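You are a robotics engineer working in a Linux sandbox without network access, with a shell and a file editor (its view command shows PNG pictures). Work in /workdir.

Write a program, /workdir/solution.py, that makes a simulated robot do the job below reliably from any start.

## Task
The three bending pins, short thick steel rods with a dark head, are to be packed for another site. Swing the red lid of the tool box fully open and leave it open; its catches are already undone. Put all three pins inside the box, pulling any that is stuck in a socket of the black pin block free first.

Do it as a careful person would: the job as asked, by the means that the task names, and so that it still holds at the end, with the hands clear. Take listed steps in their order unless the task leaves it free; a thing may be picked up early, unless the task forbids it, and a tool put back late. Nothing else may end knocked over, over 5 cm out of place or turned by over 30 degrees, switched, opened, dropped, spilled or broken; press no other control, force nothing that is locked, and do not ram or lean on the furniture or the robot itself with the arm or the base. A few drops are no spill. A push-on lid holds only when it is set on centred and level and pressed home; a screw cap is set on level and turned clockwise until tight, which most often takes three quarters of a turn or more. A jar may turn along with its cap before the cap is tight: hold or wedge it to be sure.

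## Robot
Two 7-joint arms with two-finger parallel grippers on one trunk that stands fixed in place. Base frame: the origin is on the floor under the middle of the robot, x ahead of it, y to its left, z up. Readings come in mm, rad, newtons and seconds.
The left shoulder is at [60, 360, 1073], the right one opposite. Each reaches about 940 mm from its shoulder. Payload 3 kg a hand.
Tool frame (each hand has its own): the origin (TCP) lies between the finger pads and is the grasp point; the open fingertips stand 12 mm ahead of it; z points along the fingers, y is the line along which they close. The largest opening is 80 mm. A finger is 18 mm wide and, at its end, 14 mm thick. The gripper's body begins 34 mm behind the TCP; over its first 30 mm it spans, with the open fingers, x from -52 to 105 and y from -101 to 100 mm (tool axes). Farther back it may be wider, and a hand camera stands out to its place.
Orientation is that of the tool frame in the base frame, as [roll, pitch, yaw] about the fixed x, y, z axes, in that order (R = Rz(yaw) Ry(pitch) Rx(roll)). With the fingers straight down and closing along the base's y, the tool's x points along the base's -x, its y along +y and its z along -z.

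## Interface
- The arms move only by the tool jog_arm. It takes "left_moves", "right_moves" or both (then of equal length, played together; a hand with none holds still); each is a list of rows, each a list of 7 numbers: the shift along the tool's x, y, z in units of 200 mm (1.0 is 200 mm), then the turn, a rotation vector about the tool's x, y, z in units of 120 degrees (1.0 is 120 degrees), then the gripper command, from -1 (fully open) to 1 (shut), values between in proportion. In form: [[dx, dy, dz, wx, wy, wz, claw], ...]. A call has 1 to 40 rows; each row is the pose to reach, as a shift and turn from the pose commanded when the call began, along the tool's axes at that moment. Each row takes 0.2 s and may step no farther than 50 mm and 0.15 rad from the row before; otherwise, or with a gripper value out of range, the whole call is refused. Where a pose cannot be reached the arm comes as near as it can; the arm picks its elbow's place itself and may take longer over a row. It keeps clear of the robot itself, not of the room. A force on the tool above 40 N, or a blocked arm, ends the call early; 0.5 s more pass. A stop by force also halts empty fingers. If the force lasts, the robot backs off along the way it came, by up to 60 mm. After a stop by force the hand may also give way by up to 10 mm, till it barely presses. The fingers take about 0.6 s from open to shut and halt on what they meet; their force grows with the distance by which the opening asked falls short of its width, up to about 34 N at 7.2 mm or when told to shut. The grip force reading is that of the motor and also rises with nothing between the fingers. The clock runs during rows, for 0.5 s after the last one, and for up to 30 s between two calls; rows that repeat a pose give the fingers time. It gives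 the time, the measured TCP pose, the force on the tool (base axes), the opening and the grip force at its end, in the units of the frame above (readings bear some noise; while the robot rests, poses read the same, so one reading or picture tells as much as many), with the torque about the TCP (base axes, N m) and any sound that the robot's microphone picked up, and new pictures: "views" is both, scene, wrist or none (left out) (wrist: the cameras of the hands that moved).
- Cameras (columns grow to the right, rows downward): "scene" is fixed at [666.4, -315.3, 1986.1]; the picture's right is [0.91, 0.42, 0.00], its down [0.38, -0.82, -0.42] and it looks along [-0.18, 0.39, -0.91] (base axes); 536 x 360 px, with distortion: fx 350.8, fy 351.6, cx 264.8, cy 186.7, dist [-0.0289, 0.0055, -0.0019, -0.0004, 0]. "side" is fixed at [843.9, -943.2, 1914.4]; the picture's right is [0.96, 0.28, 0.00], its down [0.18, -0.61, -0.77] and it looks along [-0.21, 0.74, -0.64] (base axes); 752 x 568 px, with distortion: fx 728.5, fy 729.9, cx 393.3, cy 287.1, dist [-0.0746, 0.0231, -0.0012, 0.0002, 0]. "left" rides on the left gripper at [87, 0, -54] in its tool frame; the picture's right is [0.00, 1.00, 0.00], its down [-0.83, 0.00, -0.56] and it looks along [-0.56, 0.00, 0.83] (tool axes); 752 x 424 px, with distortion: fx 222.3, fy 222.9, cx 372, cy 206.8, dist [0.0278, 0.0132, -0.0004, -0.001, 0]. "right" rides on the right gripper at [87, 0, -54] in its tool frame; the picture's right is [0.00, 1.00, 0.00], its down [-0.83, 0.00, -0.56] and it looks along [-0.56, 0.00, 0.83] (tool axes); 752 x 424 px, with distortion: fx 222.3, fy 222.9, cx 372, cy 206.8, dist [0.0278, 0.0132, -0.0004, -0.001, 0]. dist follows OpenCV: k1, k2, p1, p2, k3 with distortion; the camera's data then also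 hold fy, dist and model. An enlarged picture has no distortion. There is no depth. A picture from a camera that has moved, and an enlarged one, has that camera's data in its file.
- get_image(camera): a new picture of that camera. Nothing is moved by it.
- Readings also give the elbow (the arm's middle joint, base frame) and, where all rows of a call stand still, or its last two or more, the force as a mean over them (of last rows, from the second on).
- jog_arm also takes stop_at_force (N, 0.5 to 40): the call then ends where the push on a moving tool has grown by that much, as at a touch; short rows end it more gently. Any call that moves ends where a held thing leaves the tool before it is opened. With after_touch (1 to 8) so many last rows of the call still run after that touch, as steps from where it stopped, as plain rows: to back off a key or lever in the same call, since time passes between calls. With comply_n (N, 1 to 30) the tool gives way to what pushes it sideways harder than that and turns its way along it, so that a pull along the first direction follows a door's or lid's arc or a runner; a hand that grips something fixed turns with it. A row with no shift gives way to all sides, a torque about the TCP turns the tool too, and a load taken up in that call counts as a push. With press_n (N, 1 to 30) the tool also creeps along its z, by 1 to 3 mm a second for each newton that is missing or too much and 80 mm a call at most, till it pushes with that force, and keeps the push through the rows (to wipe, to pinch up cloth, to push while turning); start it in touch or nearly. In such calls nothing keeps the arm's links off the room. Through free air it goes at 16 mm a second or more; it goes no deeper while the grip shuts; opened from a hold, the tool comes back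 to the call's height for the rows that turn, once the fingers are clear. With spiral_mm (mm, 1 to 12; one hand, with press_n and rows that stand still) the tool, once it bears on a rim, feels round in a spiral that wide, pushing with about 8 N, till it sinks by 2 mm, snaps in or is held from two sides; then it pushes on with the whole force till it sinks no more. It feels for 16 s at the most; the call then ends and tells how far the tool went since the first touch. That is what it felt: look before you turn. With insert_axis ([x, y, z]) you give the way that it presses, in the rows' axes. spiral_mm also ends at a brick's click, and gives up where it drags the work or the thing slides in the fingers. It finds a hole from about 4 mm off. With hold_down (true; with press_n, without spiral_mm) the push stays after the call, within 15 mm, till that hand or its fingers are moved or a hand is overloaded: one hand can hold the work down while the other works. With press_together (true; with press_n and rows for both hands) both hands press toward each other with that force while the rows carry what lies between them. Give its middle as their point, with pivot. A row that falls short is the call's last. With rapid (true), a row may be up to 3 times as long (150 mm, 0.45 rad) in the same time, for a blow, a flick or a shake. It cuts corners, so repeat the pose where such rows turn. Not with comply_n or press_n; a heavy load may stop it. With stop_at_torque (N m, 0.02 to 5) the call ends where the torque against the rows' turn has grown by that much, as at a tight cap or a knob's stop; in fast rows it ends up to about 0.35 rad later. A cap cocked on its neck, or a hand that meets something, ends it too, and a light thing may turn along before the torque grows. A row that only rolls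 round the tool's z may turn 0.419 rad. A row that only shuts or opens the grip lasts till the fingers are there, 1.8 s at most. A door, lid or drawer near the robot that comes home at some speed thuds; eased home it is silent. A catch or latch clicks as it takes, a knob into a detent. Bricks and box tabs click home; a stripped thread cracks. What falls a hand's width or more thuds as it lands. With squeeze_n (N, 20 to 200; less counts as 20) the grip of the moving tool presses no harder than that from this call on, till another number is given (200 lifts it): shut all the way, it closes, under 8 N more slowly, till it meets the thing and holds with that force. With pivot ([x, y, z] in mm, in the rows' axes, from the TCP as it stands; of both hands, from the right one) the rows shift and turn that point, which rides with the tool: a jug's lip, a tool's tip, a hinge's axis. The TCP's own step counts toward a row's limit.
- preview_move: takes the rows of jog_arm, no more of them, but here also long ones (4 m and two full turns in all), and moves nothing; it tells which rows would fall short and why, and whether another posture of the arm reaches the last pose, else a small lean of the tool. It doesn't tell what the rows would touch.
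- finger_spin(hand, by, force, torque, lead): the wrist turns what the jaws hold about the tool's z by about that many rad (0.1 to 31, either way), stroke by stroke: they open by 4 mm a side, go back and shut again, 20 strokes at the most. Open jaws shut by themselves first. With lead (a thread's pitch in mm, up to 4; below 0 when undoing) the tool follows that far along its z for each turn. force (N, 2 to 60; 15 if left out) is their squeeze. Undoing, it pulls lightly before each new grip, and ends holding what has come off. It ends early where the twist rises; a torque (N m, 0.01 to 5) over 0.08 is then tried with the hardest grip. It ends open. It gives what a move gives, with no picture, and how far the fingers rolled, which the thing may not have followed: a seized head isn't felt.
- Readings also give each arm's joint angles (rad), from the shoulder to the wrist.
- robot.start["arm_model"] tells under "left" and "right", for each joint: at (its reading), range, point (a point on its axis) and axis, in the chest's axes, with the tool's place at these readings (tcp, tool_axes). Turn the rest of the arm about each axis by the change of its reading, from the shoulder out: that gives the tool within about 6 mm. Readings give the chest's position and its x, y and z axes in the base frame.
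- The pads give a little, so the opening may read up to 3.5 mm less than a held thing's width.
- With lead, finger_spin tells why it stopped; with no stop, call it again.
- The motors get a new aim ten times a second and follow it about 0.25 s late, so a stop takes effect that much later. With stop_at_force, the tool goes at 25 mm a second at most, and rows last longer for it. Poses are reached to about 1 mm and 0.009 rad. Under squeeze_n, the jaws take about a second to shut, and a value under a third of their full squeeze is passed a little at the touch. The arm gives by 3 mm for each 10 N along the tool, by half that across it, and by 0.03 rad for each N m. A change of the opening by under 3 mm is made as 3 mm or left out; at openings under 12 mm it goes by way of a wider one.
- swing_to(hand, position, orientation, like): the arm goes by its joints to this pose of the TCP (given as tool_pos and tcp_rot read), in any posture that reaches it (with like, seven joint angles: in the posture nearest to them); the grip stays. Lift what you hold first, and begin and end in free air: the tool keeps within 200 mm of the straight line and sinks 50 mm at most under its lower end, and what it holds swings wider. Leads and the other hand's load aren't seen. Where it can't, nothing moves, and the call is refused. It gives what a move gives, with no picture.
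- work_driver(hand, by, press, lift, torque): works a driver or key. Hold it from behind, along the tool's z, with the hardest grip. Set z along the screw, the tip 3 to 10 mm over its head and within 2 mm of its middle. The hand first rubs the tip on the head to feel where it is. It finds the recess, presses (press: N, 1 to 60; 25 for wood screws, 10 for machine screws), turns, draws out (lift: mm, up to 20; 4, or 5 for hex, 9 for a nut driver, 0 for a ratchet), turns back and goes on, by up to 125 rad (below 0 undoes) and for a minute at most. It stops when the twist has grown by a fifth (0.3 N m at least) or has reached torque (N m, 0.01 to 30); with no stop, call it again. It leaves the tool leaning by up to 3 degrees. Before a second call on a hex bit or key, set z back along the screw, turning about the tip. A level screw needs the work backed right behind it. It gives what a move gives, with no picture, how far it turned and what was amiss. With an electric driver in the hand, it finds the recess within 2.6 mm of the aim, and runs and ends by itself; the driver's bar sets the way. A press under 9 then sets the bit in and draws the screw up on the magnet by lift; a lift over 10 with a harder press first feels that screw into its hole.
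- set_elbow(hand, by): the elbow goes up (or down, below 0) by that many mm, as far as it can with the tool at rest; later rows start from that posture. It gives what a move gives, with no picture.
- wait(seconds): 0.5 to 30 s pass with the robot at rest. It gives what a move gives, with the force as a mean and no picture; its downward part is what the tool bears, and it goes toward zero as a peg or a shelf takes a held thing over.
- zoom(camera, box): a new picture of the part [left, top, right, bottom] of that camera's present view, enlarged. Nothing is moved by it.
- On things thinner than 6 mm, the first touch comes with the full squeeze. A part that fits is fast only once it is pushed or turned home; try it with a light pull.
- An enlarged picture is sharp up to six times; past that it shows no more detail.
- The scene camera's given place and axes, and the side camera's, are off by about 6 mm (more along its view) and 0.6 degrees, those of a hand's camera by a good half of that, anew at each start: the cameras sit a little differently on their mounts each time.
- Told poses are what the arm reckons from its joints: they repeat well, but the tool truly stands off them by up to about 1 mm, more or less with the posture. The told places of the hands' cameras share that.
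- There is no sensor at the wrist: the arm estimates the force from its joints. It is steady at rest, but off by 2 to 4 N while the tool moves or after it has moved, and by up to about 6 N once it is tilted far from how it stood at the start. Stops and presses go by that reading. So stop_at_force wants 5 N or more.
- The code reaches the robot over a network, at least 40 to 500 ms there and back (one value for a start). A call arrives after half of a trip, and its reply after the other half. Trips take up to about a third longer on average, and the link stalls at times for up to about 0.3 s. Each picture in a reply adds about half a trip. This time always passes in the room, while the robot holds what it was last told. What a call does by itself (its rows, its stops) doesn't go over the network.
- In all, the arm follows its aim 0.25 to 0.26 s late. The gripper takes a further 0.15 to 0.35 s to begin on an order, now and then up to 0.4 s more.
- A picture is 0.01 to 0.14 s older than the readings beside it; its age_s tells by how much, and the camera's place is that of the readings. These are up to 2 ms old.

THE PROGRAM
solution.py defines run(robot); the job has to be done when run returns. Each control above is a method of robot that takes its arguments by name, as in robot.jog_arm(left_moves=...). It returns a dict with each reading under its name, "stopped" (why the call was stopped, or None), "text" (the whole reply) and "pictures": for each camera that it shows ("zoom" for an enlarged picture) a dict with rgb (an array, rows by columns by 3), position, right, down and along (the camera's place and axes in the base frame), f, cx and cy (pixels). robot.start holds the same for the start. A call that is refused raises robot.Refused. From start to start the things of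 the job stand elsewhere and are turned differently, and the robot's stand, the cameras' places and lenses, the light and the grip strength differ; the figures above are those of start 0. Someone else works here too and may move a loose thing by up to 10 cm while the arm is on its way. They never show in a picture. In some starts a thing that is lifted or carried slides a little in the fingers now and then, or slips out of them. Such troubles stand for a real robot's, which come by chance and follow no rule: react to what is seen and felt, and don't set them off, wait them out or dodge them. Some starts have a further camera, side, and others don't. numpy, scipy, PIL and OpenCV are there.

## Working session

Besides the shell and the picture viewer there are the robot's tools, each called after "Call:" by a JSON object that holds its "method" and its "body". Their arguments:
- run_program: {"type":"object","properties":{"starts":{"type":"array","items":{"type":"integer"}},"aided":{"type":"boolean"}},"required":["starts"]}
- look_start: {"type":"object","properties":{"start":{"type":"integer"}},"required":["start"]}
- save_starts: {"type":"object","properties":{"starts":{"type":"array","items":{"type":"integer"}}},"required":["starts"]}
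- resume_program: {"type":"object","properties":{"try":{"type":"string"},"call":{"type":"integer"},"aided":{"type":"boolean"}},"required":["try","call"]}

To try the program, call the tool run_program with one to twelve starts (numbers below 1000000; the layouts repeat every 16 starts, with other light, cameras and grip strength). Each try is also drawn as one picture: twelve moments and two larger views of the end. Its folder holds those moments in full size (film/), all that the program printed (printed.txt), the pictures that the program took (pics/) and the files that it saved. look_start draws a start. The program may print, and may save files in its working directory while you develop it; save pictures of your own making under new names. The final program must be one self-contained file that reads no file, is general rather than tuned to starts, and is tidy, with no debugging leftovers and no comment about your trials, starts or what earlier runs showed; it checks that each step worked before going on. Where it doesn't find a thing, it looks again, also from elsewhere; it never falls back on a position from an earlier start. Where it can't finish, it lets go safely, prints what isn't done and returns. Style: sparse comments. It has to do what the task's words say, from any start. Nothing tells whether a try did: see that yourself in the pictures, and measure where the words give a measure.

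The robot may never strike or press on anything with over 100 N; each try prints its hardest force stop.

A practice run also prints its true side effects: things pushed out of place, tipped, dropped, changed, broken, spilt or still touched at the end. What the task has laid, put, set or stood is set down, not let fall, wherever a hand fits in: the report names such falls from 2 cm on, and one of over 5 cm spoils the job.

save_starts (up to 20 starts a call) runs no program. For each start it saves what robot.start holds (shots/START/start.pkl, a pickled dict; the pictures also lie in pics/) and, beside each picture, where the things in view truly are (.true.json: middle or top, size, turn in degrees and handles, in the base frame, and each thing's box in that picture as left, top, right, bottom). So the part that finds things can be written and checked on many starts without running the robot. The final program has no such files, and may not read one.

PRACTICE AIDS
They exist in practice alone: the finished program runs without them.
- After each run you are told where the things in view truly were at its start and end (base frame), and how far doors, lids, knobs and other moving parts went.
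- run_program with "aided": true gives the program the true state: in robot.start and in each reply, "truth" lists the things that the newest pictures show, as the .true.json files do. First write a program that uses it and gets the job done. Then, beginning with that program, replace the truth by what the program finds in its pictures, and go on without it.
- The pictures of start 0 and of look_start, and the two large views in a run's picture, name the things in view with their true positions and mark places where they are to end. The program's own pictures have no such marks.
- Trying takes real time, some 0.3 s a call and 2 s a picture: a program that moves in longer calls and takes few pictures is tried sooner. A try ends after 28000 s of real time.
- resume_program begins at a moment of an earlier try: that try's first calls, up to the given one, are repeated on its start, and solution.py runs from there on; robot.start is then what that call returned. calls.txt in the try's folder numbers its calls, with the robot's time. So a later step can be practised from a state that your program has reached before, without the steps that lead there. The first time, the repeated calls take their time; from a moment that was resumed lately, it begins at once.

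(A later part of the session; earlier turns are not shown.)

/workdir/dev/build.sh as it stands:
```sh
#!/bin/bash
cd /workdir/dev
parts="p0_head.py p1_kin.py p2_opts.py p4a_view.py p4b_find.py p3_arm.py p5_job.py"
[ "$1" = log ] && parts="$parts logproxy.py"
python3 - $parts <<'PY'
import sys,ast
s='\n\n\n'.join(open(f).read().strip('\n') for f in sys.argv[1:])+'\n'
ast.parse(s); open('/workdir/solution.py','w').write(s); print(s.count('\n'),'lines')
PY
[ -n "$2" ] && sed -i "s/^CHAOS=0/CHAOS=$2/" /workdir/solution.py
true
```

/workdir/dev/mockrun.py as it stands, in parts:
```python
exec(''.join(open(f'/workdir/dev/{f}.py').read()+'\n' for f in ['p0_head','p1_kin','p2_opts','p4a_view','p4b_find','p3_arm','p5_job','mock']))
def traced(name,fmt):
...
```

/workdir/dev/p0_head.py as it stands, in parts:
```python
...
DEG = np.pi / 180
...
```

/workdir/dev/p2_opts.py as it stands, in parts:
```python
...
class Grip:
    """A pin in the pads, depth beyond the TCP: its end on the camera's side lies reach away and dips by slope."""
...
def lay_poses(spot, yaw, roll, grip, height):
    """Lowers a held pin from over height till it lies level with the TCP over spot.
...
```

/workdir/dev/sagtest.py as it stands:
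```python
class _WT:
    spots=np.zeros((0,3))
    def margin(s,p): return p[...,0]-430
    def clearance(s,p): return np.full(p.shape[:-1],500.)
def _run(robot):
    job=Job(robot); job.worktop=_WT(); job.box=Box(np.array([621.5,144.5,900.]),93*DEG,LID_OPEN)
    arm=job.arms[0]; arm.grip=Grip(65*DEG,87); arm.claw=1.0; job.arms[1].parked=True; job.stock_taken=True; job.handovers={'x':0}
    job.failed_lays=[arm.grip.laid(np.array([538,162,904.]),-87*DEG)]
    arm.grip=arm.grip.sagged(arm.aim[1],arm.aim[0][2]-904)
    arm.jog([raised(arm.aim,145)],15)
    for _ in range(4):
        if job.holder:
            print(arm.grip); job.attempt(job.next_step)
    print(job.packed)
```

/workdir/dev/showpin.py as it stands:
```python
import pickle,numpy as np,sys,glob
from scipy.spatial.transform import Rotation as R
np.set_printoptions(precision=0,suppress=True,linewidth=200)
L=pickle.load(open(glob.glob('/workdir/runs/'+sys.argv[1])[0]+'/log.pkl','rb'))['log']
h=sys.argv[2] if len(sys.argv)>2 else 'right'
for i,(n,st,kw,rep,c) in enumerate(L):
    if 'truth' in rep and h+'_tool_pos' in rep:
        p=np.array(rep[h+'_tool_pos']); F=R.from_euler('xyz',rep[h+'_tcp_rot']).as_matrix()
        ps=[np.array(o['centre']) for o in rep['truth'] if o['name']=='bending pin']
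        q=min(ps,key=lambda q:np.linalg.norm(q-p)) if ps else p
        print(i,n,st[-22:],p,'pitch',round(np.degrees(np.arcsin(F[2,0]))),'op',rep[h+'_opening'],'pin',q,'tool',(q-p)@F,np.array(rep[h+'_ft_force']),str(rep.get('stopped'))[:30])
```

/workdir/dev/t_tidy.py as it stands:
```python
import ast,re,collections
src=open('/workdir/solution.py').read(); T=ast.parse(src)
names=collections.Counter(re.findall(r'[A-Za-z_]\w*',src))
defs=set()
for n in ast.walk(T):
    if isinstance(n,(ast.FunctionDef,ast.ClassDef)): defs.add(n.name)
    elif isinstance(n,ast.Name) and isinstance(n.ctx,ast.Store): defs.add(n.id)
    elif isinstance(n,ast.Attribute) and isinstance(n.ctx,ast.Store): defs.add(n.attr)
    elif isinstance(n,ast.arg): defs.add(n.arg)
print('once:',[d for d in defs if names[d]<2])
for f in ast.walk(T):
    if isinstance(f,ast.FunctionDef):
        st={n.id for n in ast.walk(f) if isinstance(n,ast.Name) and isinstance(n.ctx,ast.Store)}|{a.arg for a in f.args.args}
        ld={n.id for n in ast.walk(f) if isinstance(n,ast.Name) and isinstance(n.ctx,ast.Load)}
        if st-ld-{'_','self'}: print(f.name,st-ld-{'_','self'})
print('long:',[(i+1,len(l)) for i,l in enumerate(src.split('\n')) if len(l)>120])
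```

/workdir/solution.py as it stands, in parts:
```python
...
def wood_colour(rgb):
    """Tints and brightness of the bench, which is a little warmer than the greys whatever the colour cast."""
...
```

```bash
cd /workdir/dev && python3 showpin.py '042_*' | head -50; python3 showlog.py ../runs/042_start317 2>/dev/null | cut -c1-160; ls ../runs/042_start317/pics | head -30
```

```text
0 start  [540. 151. 990.] pitch 17 op 18.5 pin [541. 132. 961.] tool [10.  1. 33.] [-1.  1. -3.] stopped in row 22 (right hand)
1 jog_arm _run/jog [ 540.  151. 1136.] pitch 17 op 18.5 pin [ 541.  132. 1107.] tool [10.  0. 33.] [ 0.  0. -4.] None
2 swing_to _step/lay/travel/swing [ 570.  123. 1155.] pitch 26 op 18.5 pin [ 576.  100. 1130.] tool [10.  0. 33.] [-1.  0. -5.] None
4 swing_to _box/look/travel/swing [ 606.  125. 1154.] pitch 7 op 18.5 pin [ 619.  124. 1122.] tool [ 9. -1. 33.] [-2.  0. -5.] None
5 swing_to _box/look/travel/swing [ 615.  117. 1253.] pitch 11 op 18.5 pin [ 626.  128. 1222.] tool [10. -1. 33.] [-1.  1. -4.] None
7 swing_to ench/look/travel/swing [ 561.  162. 1182.] pitch 5 op 18.5 pin [ 574.  165. 1150.] tool [10. -1. 34.] [-1.  1. -2.] None
8 swing_to ench/look/travel/swing [ 544.  173. 1183.] pitch -3 op 18.5 pin [ 543.  166. 1149.] tool [ 9.  1. 33.] [-1. -0. -3.] None
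9 swing_to ench/look/travel/swing [ 504.  200. 1182.] pitch 0 op 18.5 pin [ 493.  200. 1149.] tool [11.  0. 33.] [-1.  1. -4.] None
11 swing_to _box/look/travel/swing [ 542.  181. 1182.] pitch -3 op 18.5 pin [ 542.  173. 1148.] tool [10.  1. 33.] [-0.  0. -4.] None
12 swing_to _box/look/travel/swing [ 563.  178. 1183.] pitch 7 op 18.5 pin [ 575.  183. 1151.] tool [ 9. -1. 34.] [-1.  1. -3.] None
13 swing_to _box/look/travel/swing [ 614.  116. 1254.] pitch 11 op 18.5 pin [ 625.  128. 1223.] tool [10. -1. 33.] [-1. -0. -3.] None
15 swing_to ench/look/travel/swing [ 585.  -18. 1374.] pitch 9 op 18.5 pin [ 600.  -13. 1343.] tool [10. -1. 33.] [-2.  2. -4.] None
16 swing_to ench/look/travel/swing [ 652. -150. 1317.] pitch 3 op 18.5 pin [ 663. -155. 1284.] tool [10. -1. 34.] [-0.  0. -3.] None
17 swing_to ench/look/travel/swing [ 658. -250. 1242.] pitch -1 op 18.5 pin [ 658. -259. 1208.] tool [ 9.  1. 34.] [-2.  1. -3.] None
18 swing_to ench/look/travel/swing [ 576. -428. 1242.] pitch -1 op 18.5 pin [ 569. -432. 1209.] tool [ 9.  1. 33.] [-0.  1. -4.] None
19 swing_to ench/look/travel/swing [ 479. -520. 1242.] pitch 0 op 18.5 pin [ 469. -519. 1208.] tool [10.  1. 34.] [-1. -0. -3.] None
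21 swing_to _box/look/travel/swing [ 576. -443. 1242.] pitch -1 op 18.5 pin [ 569. -448. 1208.] tool [ 9.  1. 33.] [-0. -1. -3.] None
22 swing_to _box/look/travel/swing [ 647. -311. 1242.] pitch 0 op 18.5 pin [ 648. -320. 1208.] tool [ 9.  1. 34.] [-0.  0. -4.] None
23 swing_to _box/look/travel/swing [ 634. -182. 1330.] pitch 4 op 18.5 pin [ 646. -186. 1297.] tool [ 9. -1. 33.] [ 0. -0. -4.] None
24 swing_to _box/look/travel/swing [ 610.  -10. 1354.] pitch 11 op 18.5 pin [ 623.    0. 1323.] tool [10. -1. 33.] [-1.  0. -3.] None
25 swing_to _box/look/travel/swing [ 614.  117. 1253.] pitch 11 op 18.5 pin [ 626.  129. 1222.] tool [10. -1. 34.] [-1.  0. -5.] None
27 swing_to ench/look/travel/swing [ 554.   51. 1349.] pitch 6 op 18.5 pin [ 567.   52. 1317.] tool [ 9. -0. 34.] [ 0.  0. -4.] None
28 swing_to ench/look/travel/swing [ 575. -107. 1372.] pitch 0 op 18.5 pin [ 582. -114. 1339.] tool [ 9.  0. 33.] [-1.  1. -3.] None
29 swing_to ench/look/travel/swing [ 582. -159. 1278.] pitch -3 op 18.5 pin [ 579. -167. 1244.] tool [10.  0. 33.] [-0.  1. -3.] None
30 swing_to ench/look/travel/swing [ 546. -191. 1242.] pitch -2 op 18.5 pin [ 539. -196. 1209.] tool [10.  1. 33.] [-2. -1. -3.] None
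31 swing_to ench/look/travel/swing [ 399. -200. 1242.] pitch 0 op 18.5 pin [ 389. -200. 1208.] tool [10.  0. 34.] [ 0.  0. -4.] None
33 swing_to _box/look/travel/swing [ 547. -218. 1244.] pitch -3 op 0.0 pin [ 610. -198.  912.] tool [-42. -34. 334.] [-0.  0.  0.] stopped (right hand): the held
0 113.0 star r  cpu0.0 p[540 151 990] F[-1  1 -3] op18.5 n0 STOP stopped in row 22 (right hand): the force on the tool changed by as much as was asked; the comm
1 116.0 jog_ r _run cpu0.2 p[ 540  151 1136] F[ 0  0 -4] op18.5 n10
2 117.4 swin r _run/attempt/next_step/lay/travel cpu0.4 p[ 570  123 1155] F[-1  0 -5] op18.5 dq0.03
3  get_ r _run/attempt/next_step/lay cpu0.0 [[576, 100, 1130], [620, -267, 910]]
4 121.9 swin r _run/attempt/next_step/take_stock/find_box/look_at_box/look/travel cpu1.3 p[ 606  125 1154] F[-2  0 -5] op18.5 dq0.03
5 123.6 swin r _run/attempt/next_step/take_stock/find_box/look_at_box/look/travel cpu0.0 p[ 615  117 1253] F[-1  1 -4] op18.5 dq0.04
6  get_ r _run/attempt/next_step/take_stock/find_box/look_at_box/look cpu0.0 [[626, 128, 1222], [620, -267, 910]]
7 127.5 swin r _run/attempt/next_step/take_stock/find_box/look_over_bench/look/travel cpu1.6 p[ 561  162 1182] F[-1  1 -2] op18.5 dq0.05
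8 130.4 swin r _run/attempt/next_step/take_stock/find_box/look_over_bench/look/travel cpu0.0 p[ 544  173 1183] F[-1  0 -3] op18.5 dq0.01
9 133.1 swin r _run/attempt/next_step/take_stock/find_box/look_over_bench/look/travel cpu0.0 p[ 504  200 1182] F[-1  1 -4] op18.5 dq0.04
10  get_ r _run/attempt/next_step/take_stock/find_box/look_over_bench/look cpu0.0 [[493, 200, 1149], [620, -267, 910]]
11 136.8 swin r _run/attempt/next_step/take_stock/find_box/look_at_box/look/travel cpu0.7 p[ 542  181 1182] F[ 0  0 -4] op18.5 dq0.07
12 139.9 swin r _run/attempt/next_step/take_stock/find_box/look_at_box/look/travel cpu0.0 p[ 563  178 1183] F[-1  1 -3] op18.5 dq0.08
13 141.7 swin r _run/attempt/next_step/take_stock/find_box/look_at_box/look/travel cpu0.0 p[ 614  116 1254] F[-1  0 -3] op18.5 dq0.05
14  get_ r _run/attempt/next_step/take_stock/find_box/look_at_box/look cpu0.0 [[625, 128, 1223], [620, -267, 910]]
15 145.8 swin r _run/attempt/next_step/take_stock/find_box/look_over_bench/look/travel cpu2.4 p[ 585  -18 1374] F[-2  2 -4] op18.5 dq0.01
16 147.4 swin r _run/attempt/next_step/take_stock/find_box/look_over_bench/look/travel cpu0.0 p[ 652 -150 1317] F[ 0  0 -3] op18.5 dq0.01
17 149.3 swin r _run/attempt/next_step/take_stock/find_box/look_over_bench/look/travel cpu0.0 p[ 658 -250 1242] F[-2  1 -3] op18.5 dq0.00
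18 150.8 swin r _run/attempt/next_step/take_stock/find_box/look_over_bench/look/travel cpu0.0 p[ 576 -428 1242] F[ 0  1 -4] op18.5 dq0.01
19 152.7 swin r _run/attempt/next_step/take_stock/find_box/look_over_bench/look/travel cpu0.0 p[ 479 -520 1242] F[-1  0 -3] op18.5 dq0.01
20  get_ r _run/attempt/next_step/take_stock/find_box/look_over_bench/look cpu0.0 [[469, -520, 1208], [798, -80, 965], [620, -267, 910]]
21 155.8 swin r _run/attempt/next_step/take_stock/find_box/look_at_box/look/travel cpu1.5 p[ 576 -443 1242] F[ 0 -1 -3] op18.5 dq0.06
22 158.1 swin r _run/attempt/next_step/take_stock/find_box/look_at_box/look/travel cpu0.0 p[ 647 -311 1242] F[ 0  0 -4] op18.5 dq0.15
23 159.9 swin r _run/attempt/next_step/take_stock/find_box/look_at_box/look/travel cpu0.0 p[ 634 -182 1330] F[ 0  0 -4] op18.5 dq0.10
24 161.9 swin r _run/attempt/next_step/take_stock/find_box/look_at_box/look/travel cpu0.0 p[ 610  -10 1354] F[-1  0 -3] op18.5 dq0.05
25 163.2 swin r _run/attempt/next_step/take_stock/find_box/look_at_box/look/travel cpu0.0 p[ 614  117 1253] F[-1  0 -5] op18.5 dq0.02
26  get_ r _run/attempt/next_step/take_stock/find_box/look_at_box/look cpu0.0 [[625, 129, 1223], [620, -267, 910]]
27 167.3 swin r _run/attempt/next_step/take_stock/find_box/look_over_bench/look/travel cpu1.9 p[ 554   51 1349] F[ 0  0 -4] op18.5 dq0.00
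28 168.9 swin r _run/attempt/next_step/take_stock/find_box/look_over_bench/look/travel cpu0.0 p[ 575 -107 1372] F[-1  1 -3] op18.5 dq0.07
29 170.7 swin r _run/attempt/next_step/take_stock/find_box/look_over_bench/look/travel cpu0.0 p[ 582 -159 1278] F[ 0  1 -3] op18.5 dq0.10
30 172.0 swin r _run/attempt/next_step/take_stock/find_box/look_over_bench/look/travel cpu0.0 p[ 546 -191 1242] F[-2 -1 -3] op18.5 dq0.00
31 173.8 swin r _run/attempt/next_step/take_stock/find_box/look_over_bench/look/travel cpu0.0 p[ 399 -200 1242] F[ 0  0 -4] op18.5 dq0.01
32  get_ r _run/attempt/next_step/take_stock/find_box/look_over_bench/look cpu0.0 [[389, -200, 1208], [620, -267, 910]]
33 177.0 swin r _run/attempt/next_step/take_stock/find_box/look_at_box/look/travel cpu0.9 p[ 547 -218 1244] F[0 0 0] op0.0 dq0.03 STOP stopped (right hand): the
067_left.json
067_left.png
068_right.json
068_right.png
071_right.json
071_right.png
075_right.json
075_right.png
080_right.json
080_right.png
085_right.json
085_right.png
092_right.json
092_right.png
099_right.json
099_right.png
106_right.json
106_right.png
```

```bash
cd /workdir/dev && ls ../runs/040_start317/pics | head -5; python3 - <<'E'
exec(''.join(open(f'/workdir/dev/{f}.py').read()+'\n' for f in ['p0_head','p1_kin','p2_opts','p4a_view']))
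from PIL import Image
import glob
for f in sorted(glob.glob('/workdir/runs/040_start317/pics/000_*.png'))+['/workdir/runs/042_start317/pics/068_right.png']:
    print(f,wood_colour(np.array(Image.open(f).convert('RGB'))).tolist())
w=wood_colour(np.array(Image.open('/workdir/runs/040_start317/pics/000_right.png').convert('RGB'))).tolist()
s=open('sagtest.py').read().replace("    job.failed_lays=",f"    arm.camera.wood=np.array({w})\n    job.failed_lays=")
open('sagtest.py','w').write(s)
E
./build.sh log; cat sagtest.py >> ../solution.py
```

```text
000_left.json
000_left.png
000_right.json
000_right.png
000_scene.json
/workdir/runs/040_start317/pics/000_left.png [0.11515283584594727, 0.19812250137329102, 153.0]
/workdir/runs/040_start317/pics/000_right.png [0.12375283241271973, 0.2202441692352295, 187.0]
/workdir/runs/040_start317/pics/000_scene.png [0.1155252456665039, 0.2197704315185547, 160.0]
/workdir/runs/040_start317/pics/000_side.png [0.13046598434448242, 0.21492815017700195, 159.0]
/workdir/runs/042_start317/pics/068_right.png [0.16002355575561522, 0.22632786750793457, 43.0]
1759 lines
```

Call:
{"method": "resume_program", "body": {"try": "030_start317", "call": 48, "aided": true}}

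```text
start 317: the program ran to its end; ended at 134 s after 8 calls; force stops 0; side effects: none; picture: runs/043_start317/film.png
truly, at the start (base frame, mm): tool box lid middle [621.0, 146.0, 1067.0], turned to -0.0 degrees (shut 0.0, open 105.0); bending pin middle [798.0, -180.0, 965.0], turned 0.0 degrees; tool box middle [621.0, 145.0, 963.0], turned -177.0 degrees; bending pin middle [798.0, -80.0, 965.0], turned 0.0 degrees; bending pin middle [620.0, -267.0, 910.0], turned 0.0 degrees
truly, at the end (base frame, mm): tool box lid middle [632.0, -33.0, 1118.0], turned to 105.0 degrees (shut 0.0, open 105.0); bending pin middle [580.0, 136.0, 914.0], turned -166.0 degrees; tool box middle [623.0, 144.0, 963.0], turned -177.0 degrees; bending pin middle [620.0, -267.0, 910.0], turned 0.0 degrees; right tool box catch middle [505.0, 271.0, 986.0], turned to 90.0 degrees (shut 0.0, open 90.0); left tool box catch middle [729.0, 282.0, 986.0], turned to 90.0 degrees (shut 0.0, open 90.0); left workbench drawer middle [645.0, 154.0, 778.0], slid to 0.0 (shut 0.0, open 415.0); vice jaw middle [458.0, 510.0, 970.0], slid to -0.0 (shut 0.0, open 80.0); lid middle [978.0, 250.0, 1115.0], turned -90.0 degrees; vice screw bar middle [383.0, 510.0, 946.0], turned to -0.0 degrees (shut 0.0, open 200.0); measuring jug middle [958.0, 70.0, 972.0], turned -70.0 degrees; motor oil bottle middle [978.0, 250.0, 1011.0], turned -90.0 degrees
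truly, parts that move: tool box lid turns from 0 (shut) to 105 (open) degrees: -0 at the start, -0 to 105 on the way, 105 at the end; right tool box catch turns from 0 (shut) to 90 (open) degrees: 90 at the start, 90 to 90 on the way, 90 at the end; left tool box catch turns from 0 (shut) to 90 (open) degrees: 90 at the start, 90 to 90 on the way, 90 at the end; left workbench drawer slides from 0 (shut) to 415 (open) mm: 0 at the start, 0 to 0 on the way, 0 at the end; vice jaw slides from 0 (shut) to 80 (open) mm: -0 at the start, -0 to -0 on the way, -0 at the end; vice screw bar turns from 0 (shut) to 200 (open) degrees: -0 at the start, -0 to -0 on the way, -0 at the end
resumed ['chest position', 'chest axes', 'arm_model']
Grip(slope=np.float64(1.6862634015954634), reach=np.float64(93.79999999999995), depth=0.0, head_first=False)
Trouble: the pin slipped as it was laid
[]
```

```bash
cd /workdir/dev && python3 showpin.py '043_*' | head -50; python3 - <<'E'
exec(''.join(open(f'/workdir/dev/{f}.py').read()+'\n' for f in ['p0_head','p1_kin','p2_opts']))
np.set_printoptions(precision=1,suppress=True)
g=Grip(1.686,93.8)
for p,F in lay_poses(np.zeros(3),0,0,g,124): print(p,np.degrees(np.arcsin(F[2,0])))
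print()
g=Grip(65*DEG,87)
for p,F in lay_poses(np.zeros(3),0,0,g,124): print(p,np.degrees(np.arcsin(F[2,0])))
E
```

```text
0 start  [540. 151. 990.] pitch 17 op 18.5 pin [541. 132. 961.] tool [10.  1. 33.] [-1.  1. -3.] stopped in row 22 (right hand)
1 jog_arm _run/jog [ 540.  151. 1136.] pitch 17 op 18.5 pin [ 541.  132. 1106.] tool [10.  0. 34.] [ 0.  0. -4.] None
2 swing_to _step/lay/travel/swing [ 570.  124. 1154.] pitch 26 op 18.5 pin [ 576.  100. 1130.] tool [10.  0. 33.] [-1.  0. -4.] None
4 jog_arm empt/next_step/lay/jog [568. 169. 924.] pitch 0 op 0.0 pin [566. 130. 930.] tool [39.  2. -7.] [ 0.  1. -3.] stopped in row 35 (right hand)
5 jog_arm ep/lay/set_fingers/jog [567. 169. 923.] pitch 0 op 29.9 pin [580. 136. 914.] tool [33. -9. 11.] [0. 0. 0.] None
6 jog_arm empt/next_step/lay/jog [ 568.  169. 1154.] pitch 0 op 29.9 pin [580. 136. 914.] tool [ 34.  31. 238.] [-0.  2. -2.] None
[ 45.6   0.  250.4] 26.999999999999996
[ 45.6   0.  163.4] 26.999999999999996
[45.6  0.  91.4] 26.999999999999996
[20.8  0.  80.2] 20.25
[ 8.4  0.  61.7] 13.500000000000002
[ 2.1  0.  37.6] 6.75
[ 0.   0.  14.5] 0.0

[ 14.4   0.  230.3] 17.0
[ 14.4   0.  143.3] 17.0
[14.4  0.  71.3] 17.0
[ 8.3  0.  59.2] 12.749999999999998
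[ 3.8  0.  44.5] 8.5
[ 1.   0.  27.9] 4.25
[ 0.   0.  14.5] 0.0
```

```bash
cd /workdir/dev && ./build.sh final && python3 t_tidy.py && cmp ../solution.py final_040.py
```

```text
1722 lines
once: ['run']
long: []
```

Call:
{"method": "run_program", "body": {"starts": [324,325,326,327,328,329,330,331,332,333,334,335]}}

```text
start 324: the program ran to its end; ended at 236 s after 100 calls; force stops 0; side effects: none; picture: runs/044_start324/film.png
truly, at the start (base frame, mm): tool box lid middle [522.0, 226.0, 1067.0], turned to -0.0 degrees (shut 0.0, open 105.0); bending pin middle [698.0, -130.0, 965.0], turned 0.0 degrees; tool box middle [521.0, 226.0, 963.0], turned 66.0 degrees; bending pin middle [698.0, -30.0, 965.0], turned 0.0 degrees; bending pin middle [520.0, -217.0, 910.0], turned 0.0 degrees
truly, at the end (base frame, mm): tool box lid middle [361.0, 302.0, 1118.0], turned to 105.0 degrees (shut 0.0, open 105.0); bending pin middle [490.0, 162.0, 915.0], turned -113.0 degrees; tool box middle [522.0, 228.0, 963.0], turned 65.0 degrees; bending pin middle [510.0, 205.0, 915.0], turned 64.0 degrees; bending pin middle [555.0, 249.0, 915.0], turned -115.0 degrees; vice jaw middle [358.0, 560.0, 970.0], slid to -0.0 (shut 0.0, open 80.0); vice screw bar middle [283.0, 560.0, 946.0], turned to -0.0 degrees (shut 0.0, open 200.0)
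truly, parts that move: tool box lid turns from 0 (shut) to 105 (open) degrees: -0 at the start, -0 to 105 on the way, 105 at the end; right tool box catch turns from 0 (shut) to 90 (open) degrees: 90 at the start, 90 to 90 on the way, 90 at the end; left tool box catch turns from 0 (shut) to 90 (open) degrees: 90 at the start, 90 to 90 on the way, 90 at the end; vice jaw slides from 0 (shut) to 80 (open) mm: -0 at the start, -0 to -0 on the way, -0 at the end; vice screw bar turns from 0 (shut) to 200 (open) degrees: -0 at the start, -0 to -0 on the way, -0 at the end; anti-spatter spray bottle trigger turns from 0 (shut) to 20 (open) degrees: -0 at the start, -0 to -0 on the way, -0 at the end
Done: the lid is open and the pins are in the box

start 325: the program ran to its end; ended at 247 s after 98 calls; force stops 0; side effects: none; picture: runs/044_start325/film.png
truly, at the start (base frame, mm): tool box lid middle [560.0, 232.0, 1067.0], turned to -0.0 degrees (shut 0.0, open 105.0); bending pin middle [748.0, -230.0, 965.0], turned 0.0 degrees; tool box middle [559.0, 234.0, 963.0], turned 15.0 degrees; bending pin middle [748.0, -130.0, 965.0], turned 0.0 degrees; bending pin middle [570.0, -317.0, 910.0], turned 0.0 degrees; left tool box catch middle [485.0, 77.0, 986.0], turned to 90.0 degrees (shut 0.0, open 90.0)
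truly, at the end (base frame, mm): tool box lid middle [513.0, 405.0, 1118.0], turned to 105.0 degrees (shut 0.0, open 105.0); bending pin middle [469.0, 214.0, 915.0], turned -144.0 degrees; tool box middle [558.0, 233.0, 963.0], turned 15.0 degrees; bending pin middle [529.0, 227.0, 915.0], turned 33.0 degrees; bending pin middle [595.0, 225.0, 915.0], turned 14.0 degrees; vice jaw middle [408.0, 460.0, 970.0], slid to -0.0 (shut 0.0, open 80.0)
truly, parts that move: tool box lid turns from 0 (shut) to 105 (open) degrees: -0 at the start, -0 to 105 on the way, 105 at the end; left tool box catch turns from 0 (shut) to 90 (open) degrees: 90 at the start, 90 to 90 on the way, 90 at the end; right tool box catch turns from 0 (shut) to 90 (open) degrees: 90 at the start, 90 to 90 on the way, 90 at the end; vice jaw slides from 0 (shut) to 80 (open) mm: -0 at the start, -0 to -0 on the way, -0 at the end; anti-spatter spray bottle trigger turns from 0 (shut) to 20 (open) degrees: -0 at the start, -0 to -0 on the way, -0 at the end; vice screw bar turns from 0 (shut) to 200 (open) degrees: -0 at the start, -0 to -0 on the way, -0 at the end
Done: the lid is open and the pins are in the box

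start 326: the program ran to its end; ended at 543 s after 230 calls; force stops 0; side effects: none; picture: runs/044_start326/film.png
truly, at the start (base frame, mm): tool box lid middle [560.0, 180.0, 1067.0], turned to -0.0 degrees (shut 0.0, open 105.0); bending pin middle [748.0, -230.0, 965.0], turned 0.0 degrees; tool box middle [560.0, 179.0, 963.0], turned 157.0 degrees; bending pin middle [748.0, -130.0, 965.0], turned 0.0 degrees; bending pin middle [570.0, -317.0, 910.0], turned 0.0 degrees
truly, at the end (base frame, mm): tool box lid middle [491.0, 15.0, 1118.0], turned to 105.0 degrees (shut 0.0, open 105.0); bending pin middle [495.0, 227.0, 915.0], turned 159.0 degrees; tool box middle [559.0, 179.0, 963.0], turned 158.0 degrees; bending pin middle [605.0, 179.0, 915.0], turned -21.0 degrees; bending pin middle [561.0, 199.0, 914.0], turned 160.0 degrees; vice jaw middle [408.0, 460.0, 970.0], slid to -0.0 (shut 0.0, open 80.0); vice screw bar middle [333.0, 460.0, 946.0], turned to -0.0 degrees (shut 0.0, open 200.0)
truly, parts that move: tool box lid turns from 0 (shut) to 105 (open) degrees: -0 at the start, -0 to 105 on the way, 105 at the end; right tool box catch turns from 0 (shut) to 90 (open) degrees: 90 at the start, 90 to 90 on the way, 90 at the end; left tool box catch turns from 0 (shut) to 90 (open) degrees: 90 at the start, 90 to 90 on the way, 90 at the end; vice jaw slides from 0 (shut) to 80 (open) mm: -0 at the start, -0 to -0 on the way, -0 at the end; anti-spatter spray bottle trigger turns from 0 (shut) to 20 (open) degrees: -0 at the start, -0 to -0 on the way, -0 at the end; vice screw bar turns from 0 (shut) to 200 (open) degrees: -0 at the start, -0 to -0 on the way, -0 at the end; right workbench drawer slides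 from 0 (shut) to 415 (open) mm: 0 at the start, 0 to 0 on the way, 0 at the end; parts scale tare button slides from 0 (shut) to 2 (open) mm: -0 at the start, -0 to -0 on the way, -0 at the end
Trouble: the pin slipped out of the fingers
Trouble: the pin met something on its way down
Done: the lid is open and the pins are in the box

start 327: the program ran to its end; ended at 262 s after 112 calls; force stops 0; side effects: none; picture: runs/044_start327/film.png
truly, at the start (base frame, mm): tool box lid middle [592.0, 217.0, 1067.0], turned to -0.0 degrees (shut 0.0, open 105.0); bending pin middle [748.0, -230.0, 965.0], turned 0.0 degrees; tool box middle [592.0, 218.0, 963.0], turned -6.0 degrees; bending pin middle [748.0, -130.0, 965.0], turned 0.0 degrees; bending pin middle [570.0, -317.0, 910.0], turned 0.0 degrees; left tool box catch middle [468.0, 98.0, 986.0], turned to 90.0 degrees (shut 0.0, open 90.0)
truly, at the end (base frame, mm): tool box lid middle [607.0, 370.0, 1118.0], turned to 105.0 degrees (shut 0.0, open 105.0); bending pin middle [583.0, 195.0, 915.0], turned 156.0 degrees; tool box middle [589.0, 193.0, 963.0], turned -6.0 degrees; bending pin middle [515.0, 204.0, 915.0], turned -8.0 degrees; bending pin middle [619.0, 170.0, 914.0], turned 154.0 degrees; vice jaw middle [408.0, 460.0, 970.0], slid to 0.0 (shut 0.0, open 80.0); vice screw bar middle [333.0, 460.0, 946.0], turned to 0.0 degrees (shut 0.0, open 200.0)
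truly, parts that move: tool box lid turns from 0 (shut) to 105 (open) degrees: -0 at the start, -0 to 105 on the way, 105 at the end; left tool box catch turns from 0 (shut) to 90 (open) degrees: 90 at the start, 90 to 90 on the way, 90 at the end; right tool box catch turns from 0 (shut) to 90 (open) degrees: 90 at the start, 90 to 90 on the way, 90 at the end; anti-spatter spray bottle trigger turns from 0 (shut) to 20 (open) degrees: -0 at the start, -0 to -0 on the way, -0 at the end; vice jaw slides from 0 (shut) to 80 (open) mm: -0 at the start, -0 to -0 on the way, 0 at the end; vice screw bar turns from 0 (shut) to 200 (open) degrees: -0 at the start, -0 to -0 on the way, 0 at the end
Done: the lid is open and the pins are in the box

start 328: the program ran to its end; ended at 802 s after 370 calls; force stops 0; side effects: none; picture: runs/044_start328/film.png
truly, at the start (base frame, mm): tool box lid middle [591.0, 213.0, 1067.0], turned to -0.0 degrees (shut 0.0, open 105.0); bending pin middle [748.0, -180.0, 965.0], turned 0.0 degrees; tool box middle [592.0, 212.0, 963.0], turned -169.0 degrees; bending pin middle [748.0, -80.0, 965.0], turned 0.0 degrees; bending pin middle [570.0, -267.0, 910.0], turned 0.0 degrees
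truly, at the end (base frame, mm): tool box lid middle [625.0, 37.0, 1118.0], turned to 105.0 degrees (shut 0.0, open 105.0); bending pin middle [528.0, 195.0, 914.0], turned 13.0 degrees; tool box middle [591.0, 212.0, 963.0], turned -169.0 degrees; bending pin middle [609.0, 199.0, 915.0], turned 12.0 degrees; bending pin middle [567.0, 233.0, 914.0], turned -3.0 degrees; vice jaw middle [408.0, 510.0, 970.0], slid to -0.0 (shut 0.0, open 80.0); vice screw bar middle [333.0, 510.0, 946.0], turned to -0.0 degrees (shut 0.0, open 200.0)
truly, parts that move: tool box lid turns from 0 (shut) to 105 (open) degrees: -0 at the start, -0 to 105 on the way, 105 at the end; right tool box catch turns from 0 (shut) to 90 (open) degrees: 90 at the start, 90 to 90 on the way, 90 at the end; left tool box catch turns from 0 (shut) to 90 (open) degrees: 90 at the start, 90 to 90 on the way, 90 at the end; anti-spatter spray bottle trigger turns from 0 (shut) to 20 (open) degrees: -0 at the start, -0 to -0 on the way, -0 at the end; vice jaw slides from 0 (shut) to 80 (open) mm: -0 at the start, -0 to -0 on the way, -0 at the end; vice screw bar turns from 0 (shut) to 200 (open) degrees: -0 at the start, -0 to -0 on the way, -0 at the end; left workbench drawer slides from 0 (shut) to 415 (open) mm: 0 at the start, 0 to 0 on the way, 0 at the end
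Trouble: the pin slipped out of the fingers
Trouble: the pin slipped out of the fingers
Trouble: the pin slipped out of the fingers
Trouble: the pin slipped out of the fingers
Trouble: the pin slipped out of the fingers
Trouble: the pin slipped out of the fingers
Trouble: the pin is not where it was
Trouble: the pin met something on its way down
Trouble: the pin met something on its way down
Trouble: the pin met something on its way down
Done: the lid is open and the pins are in the box

start 329: the program ran to its end; ended at 227 s after 95 calls; force stops 0; side effects: none; picture: runs/044_start329/film.png
truly, at the start (base frame, mm): tool box lid middle [556.0, 110.0, 1067.0], turned to -0.0 degrees (shut 0.0, open 105.0); bending pin middle [698.0, -230.0, 965.0], turned 0.0 degrees; tool box middle [557.0, 110.0, 963.0], turned -88.0 degrees; bending pin middle [698.0, -130.0, 965.0], turned 0.0 degrees; bending pin middle [520.0, -317.0, 910.0], turned 0.0 degrees
truly, at the end (base frame, mm): tool box lid middle [735.0, 119.0, 1118.0], turned to 105.0 degrees (shut 0.0, open 105.0); bending pin middle [566.0, 33.0, 915.0], turned 94.0 degrees; tool box middle [558.0, 111.0, 963.0], turned -88.0 degrees; bending pin middle [564.0, 84.0, 915.0], turned 92.0 degrees; bending pin middle [539.0, 130.0, 914.0], turned 92.0 degrees; vice jaw middle [358.0, 460.0, 970.0], slid to -0.0 (shut 0.0, open 80.0); vice screw bar middle [283.0, 460.0, 946.0], turned to -0.0 degrees (shut 0.0, open 200.0)
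truly, parts that move: tool box lid turns from 0 (shut) to 105 (open) degrees: -0 at the start, -0 to 105 on the way, 105 at the end; right tool box catch turns from 0 (shut) to 90 (open) degrees: 90 at the start, 90 to 90 on the way, 90 at the end; left tool box catch turns from 0 (shut) to 90 (open) degrees: 90 at the start, 90 to 90 on the way, 90 at the end; vice jaw slides from 0 (shut) to 80 (open) mm: -0 at the start, -0 to -0 on the way, -0 at the end; vice screw bar turns from 0 (shut) to 200 (open) degrees: -0 at the start, -0 to -0 on the way, -0 at the end; left workbench drawer slides from 0 (shut) to 415 (open) mm: 0 at the start, 0 to 0 on the way, 0 at the end; anti-spatter spray bottle trigger turns from 0 (shut) to 20 (open) degrees: -0 at the start, -0 to -0 on the way, -0 at the end
Done: the lid is open and the pins are in the box

start 330: the program ran to its end; ended at 240 s after 102 calls; force stops 0; side effects: none; picture: runs/044_start330/film.png
truly, at the start (base frame, mm): tool box lid middle [577.0, 237.0, 1067.0], turned to -0.0 degrees (shut 0.0, open 105.0); bending pin middle [748.0, -180.0, 965.0], turned 0.0 degrees; tool box middle [577.0, 236.0, 963.0], turned -156.0 degrees; bending pin middle [748.0, -80.0, 965.0], turned 0.0 degrees; bending pin middle [570.0, -267.0, 910.0], turned 0.0 degrees
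truly, at the end (base frame, mm): tool box lid middle [651.0, 75.0, 1118.0], turned to 105.0 degrees (shut 0.0, open 105.0); bending pin middle [519.0, 206.0, 915.0], turned 47.0 degrees; tool box middle [578.0, 237.0, 963.0], turned -156.0 degrees; bending pin middle [644.0, 265.0, 915.0], turned -173.0 degrees; bending pin middle [593.0, 215.0, 914.0], turned 25.0 degrees; vice jaw middle [408.0, 510.0, 970.0], slid to -0.0 (shut 0.0, open 80.0); vice screw bar middle [333.0, 510.0, 946.0], turned to -0.0 degrees (shut 0.0, open 200.0); right tool box catch middle [421.0, 311.0, 986.0], turned to 90.0 degrees (shut 0.0, open 90.0)
truly, parts that move: tool box lid turns from 0 (shut) to 105 (open) degrees: -0 at the start, -0 to 105 on the way, 105 at the end; right tool box catch turns from 0 (shut) to 90 (open) degrees: 90 at the start, 90 to 90 on the way, 90 at the end; left tool box catch turns from 0 (shut) to 90 (open) degrees: 90 at the start, 90 to 90 on the way, 90 at the end; vice jaw slides from 0 (shut) to 80 (open) mm: -0 at the start, -0 to -0 on the way, -0 at the end; anti-spatter spray bottle trigger turns from 0 (shut) to 20 (open) degrees: -0 at the start, -0 to -0 on the way, -0 at the end; vice screw bar turns from 0 (shut) to 200 (open) degrees: -0 at the start, -0 to -0 on the way, -0 at the end
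Done: the lid is open and the pins are in the box

start 331: the program ran to its end; ended at 232 s after 96 calls; force stops 0; side effects: none; picture: runs/044_start331/film.png
truly, at the start (base frame, mm): tool box lid middle [508.0, 107.0, 1067.0], turned to -0.0 degrees (shut 0.0, open 105.0); bending pin middle [748.0, -230.0, 965.0], turned 0.0 degrees; tool box middle [509.0, 107.0, 963.0], turned -88.0 degrees; bending pin middle [748.0, -130.0, 965.0], turned 0.0 degrees; bending pin middle [570.0, -317.0, 910.0], turned 0.0 degrees; left tool box catch middle [374.0, 215.0, 986.0], turned to 90.0 degrees (shut 0.0, open 90.0)
truly, at the end (base frame, mm): tool box lid middle [687.0, 114.0, 1118.0], turned to 105.0 degrees (shut 0.0, open 105.0); bending pin middle [513.0, 84.0, 915.0], turned 91.0 degrees; tool box middle [510.0, 108.0, 963.0], turned -88.0 degrees; bending pin middle [513.0, 129.0, 915.0], turned 92.0 degrees; bending pin middle [492.0, 35.0, 914.0], turned 91.0 degrees; vice jaw middle [408.0, 460.0, 970.0], slid to -0.0 (shut 0.0, open 80.0); vice screw bar middle [333.0, 460.0, 946.0], turned to -0.0 degrees (shut 0.0, open 200.0)
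truly, parts that move: tool box lid turns from 0 (shut) to 105 (open) degrees: -0 at the start, -0 to 105 on the way, 105 at the end; left tool box catch turns from 0 (shut) to 90 (open) degrees: 90 at the start, 90 to 90 on the way, 90 at the end; right tool box catch turns from 0 (shut) to 90 (open) degrees: 90 at the start, 90 to 90 on the way, 90 at the end; vice jaw slides from 0 (shut) to 80 (open) mm: -0 at the start, -0 to -0 on the way, -0 at the end; vice screw bar turns from 0 (shut) to 200 (open) degrees: -0 at the start, -0 to -0 on the way, -0 at the end; left workbench drawer slides from 0 (shut) to 415 (open) mm: 0 at the start, 0 to 0 on the way, 0 at the end; anti-spatter spray bottle trigger turns from 0 (shut) to 20 (open) degrees: -0 at the start, -0 to -0 on the way, -0 at the end
Done: the lid is open and the pins are in the box

start 332: the program ran to its end; ended at 229 s after 95 calls; force stops 0; side effects: none; picture: runs/044_start332/film.png
truly, at the start (base frame, mm): tool box lid middle [628.0, 306.0, 1067.0], turned to -0.0 degrees (shut 0.0, open 105.0); bending pin middle [748.0, -180.0, 965.0], turned 0.0 degrees; tool box middle [629.0, 306.0, 963.0], turned -100.0 degrees; bending pin middle [748.0, -80.0, 965.0], turned 0.0 degrees; bending pin middle [570.0, -267.0, 910.0], turned 0.0 degrees; right tool box catch middle [481.0, 218.0, 986.0], turned to 90.0 degrees (shut 0.0, open 90.0)
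truly, at the end (base frame, mm): tool box lid middle [805.0, 278.0, 1118.0], turned to 105.0 degrees (shut 0.0, open 105.0); bending pin middle [623.0, 287.0, 915.0], turned 79.0 degrees; tool box middle [630.0, 308.0, 963.0], turned -100.0 degrees; bending pin middle [620.0, 234.0, 915.0], turned -101.0 degrees; bending pin middle [656.0, 327.0, 915.0], turned 81.0 degrees; vice jaw middle [408.0, 510.0, 970.0], slid to -0.0 (shut 0.0, open 80.0); vice screw bar middle [333.0, 510.0, 946.0], turned to -0.0 degrees (shut 0.0, open 200.0)
truly, parts that move: tool box lid turns from 0 (shut) to 105 (open) degrees: -0 at the start, -0 to 105 on the way, 105 at the end; right tool box catch turns from 0 (shut) to 90 (open) degrees: 90 at the start, 90 to 90 on the way, 90 at the end; left tool box catch turns from 0 (shut) to 90 (open) degrees: 90 at the start, 90 to 90 on the way, 90 at the end; anti-spatter spray bottle trigger turns from 0 (shut) to 20 (open) degrees: -0 at the start, -0 to -0 on the way, -0 at the end; vice jaw slides from 0 (shut) to 80 (open) mm: -0 at the start, -0 to -0 on the way, -0 at the end; vice screw bar turns from 0 (shut) to 200 (open) degrees: -0 at the start, -0 to -0 on the way, -0 at the end
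Done: the lid is open and the pins are in the box

start 333: the program ran to its end; ended at 287 s after 128 calls; force stops 0; side effects: none; picture: runs/044_start333/film.png
truly, at the start (base frame, mm): tool box lid middle [621.0, 146.0, 1067.0], turned to -0.0 degrees (shut 0.0, open 105.0); bending pin middle [798.0, -180.0, 965.0], turned 0.0 degrees; tool box middle [621.0, 145.0, 963.0], turned -177.0 degrees; bending pin middle [798.0, -80.0, 965.0], turned 0.0 degrees; bending pin middle [620.0, -267.0, 910.0], turned 0.0 degrees; right tool box catch middle [503.0, 271.0, 986.0], turned to 90.0 degrees (shut 0.0, open 90.0)
truly, at the end (base frame, mm): tool box lid middle [627.0, -34.0, 1118.0], turned to 105.0 degrees (shut 0.0, open 105.0); bending pin middle [553.0, 141.0, 915.0], turned 24.0 degrees; tool box middle [619.0, 143.0, 963.0], turned -177.0 degrees; bending pin middle [664.0, 124.0, 914.0], turned -178.0 degrees; bending pin middle [593.0, 164.0, 914.0], turned 22.0 degrees; vice screw bar middle [383.0, 510.0, 946.0], turned to -0.0 degrees (shut 0.0, open 200.0); vice jaw middle [458.0, 510.0, 970.0], slid to -0.0 (shut 0.0, open 80.0)
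truly, parts that move: tool box lid turns from 0 (shut) to 105 (open) degrees: -0 at the start, -0 to 105 on the way, 105 at the end; right tool box catch turns from 0 (shut) to 90 (open) degrees: 90 at the start, 90 to 90 on the way, 90 at the end; left tool box catch turns from 0 (shut) to 90 (open) degrees: 90 at the start, 90 to 90 on the way, 90 at the end; vice jaw slides from 0 (shut) to 80 (open) mm: -0 at the start, -0 to -0 on the way, -0 at the end; vice screw bar turns from 0 (shut) to 200 (open) degrees: -0 at the start, -0 to -0 on the way, -0 at the end; anti-spatter spray bottle trigger turns from 0 (shut) to 20 (open) degrees: -0 at the start, -0 to -0 on the way, -0 at the end
Done: the lid is open and the pins are in the box

start 334: the program ran to its end; ended at 270 s after 103 calls; force stops 0; side effects: none; picture: runs/044_start334/film.png
truly, at the start (base frame, mm): tool box lid middle [572.0, 317.0, 1067.0], turned to -0.0 degrees (shut 0.0, open 105.0); bending pin middle [748.0, -180.0, 965.0], turned 0.0 degrees; tool box middle [572.0, 316.0, 963.0], turned -177.0 degrees; bending pin middle [748.0, -80.0, 965.0], turned 0.0 degrees; bending pin middle [570.0, -267.0, 910.0], turned 0.0 degrees
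truly, at the end (base frame, mm): tool box lid middle [580.0, 137.0, 1118.0], turned to 105.0 degrees (shut 0.0, open 105.0); bending pin middle [571.0, 310.0, 915.0], turned 161.0 degrees; tool box middle [571.0, 315.0, 963.0], turned -177.0 degrees; bending pin middle [496.0, 307.0, 915.0], turned -180.0 degrees; bending pin middle [638.0, 339.0, 914.0], turned -178.0 degrees; right tool box catch middle [452.0, 441.0, 986.0], turned to 90.0 degrees (shut 0.0, open 90.0); vice jaw middle [408.0, 510.0, 970.0], slid to -0.0 (shut 0.0, open 80.0); vice screw bar middle [333.0, 510.0, 946.0], turned to -0.0 degrees (shut 0.0, open 200.0)
truly, parts that move: tool box lid turns from 0 (shut) to 105 (open) degrees: -0 at the start, -0 to 105 on the way, 105 at the end; right tool box catch turns from 0 (shut) to 90 (open) degrees: 90 at the start, 89.9 to 90 on the way, 90 at the end; left tool box catch turns from 0 (shut) to 90 (open) degrees: 90 at the start, 90 to 90 on the way, 90 at the end; vice jaw slides from 0 (shut) to 80 (open) mm: -0 at the start, -0 to -0 on the way, -0 at the end; anti-spatter spray bottle trigger turns from 0 (shut) to 20 (open) degrees: -0 at the start, -0 to -0 on the way, -0 at the end; vice screw bar turns from 0 (shut) to 200 (open) degrees: -0 at the start, -0 to -0 on the way, -0 at the end
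Done: the lid is open and the pins are in the box

start 335: the program ran to its end; ended at 230 s after 97 calls; force stops 0; side effects: none; picture: runs/044_start335/film.png
truly, at the start (base frame, mm): tool box lid middle [519.0, 95.0, 1067.0], turned to -0.0 degrees (shut 0.0, open 105.0); bending pin middle [748.0, -230.0, 965.0], turned 0.0 degrees; tool box middle [520.0, 95.0, 963.0], turned -95.0 degrees; bending pin middle [748.0, -130.0, 965.0], turned 0.0 degrees; bending pin middle [570.0, -317.0, 910.0], turned 0.0 degrees; left tool box catch middle [399.0, 218.0, 986.0], turned to 90.0 degrees (shut 0.0, open 90.0); right tool box catch middle [379.0, -5.0, 986.0], turned to 90.0 degrees (shut 0.0, open 90.0)
truly, at the end (base frame, mm): tool box lid middle [698.0, 77.0, 1118.0], turned to 105.0 degrees (shut 0.0, open 105.0); bending pin middle [519.0, 62.0, 915.0], turned 87.0 degrees; tool box middle [521.0, 92.0, 963.0], turned -95.0 degrees; bending pin middle [523.0, 113.0, 915.0], turned 84.0 degrees; bending pin middle [532.0, 13.0, 914.0], turned 85.0 degrees; vice jaw middle [408.0, 460.0, 970.0], slid to -0.0 (shut 0.0, open 80.0); vice screw bar middle [333.0, 460.0, 946.0], turned to -0.0 degrees (shut 0.0, open 200.0)
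truly, parts that move: tool box lid turns from 0 (shut) to 105 (open) degrees: -0 at the start, -0 to 105 on the way, 105 at the end; left tool box catch turns from 0 (shut) to 90 (open) degrees: 90 at the start, 90 to 90 on the way, 90 at the end; right tool box catch turns from 0 (shut) to 90 (open) degrees: 90 at the start, 90 to 90 on the way, 90 at the end; vice jaw slides from 0 (shut) to 80 (open) mm: -0 at the start, -0 to -0 on the way, -0 at the end; vice screw bar turns from 0 (shut) to 200 (open) degrees: -0 at the start, -0 to -0 on the way, -0 at the end; anti-spatter spray bottle trigger turns from 0 (shut) to 20 (open) degrees: -0 at the start, -0 to -0 on the way, -0 at the end
Done: the lid is open and the pins are in the box
```

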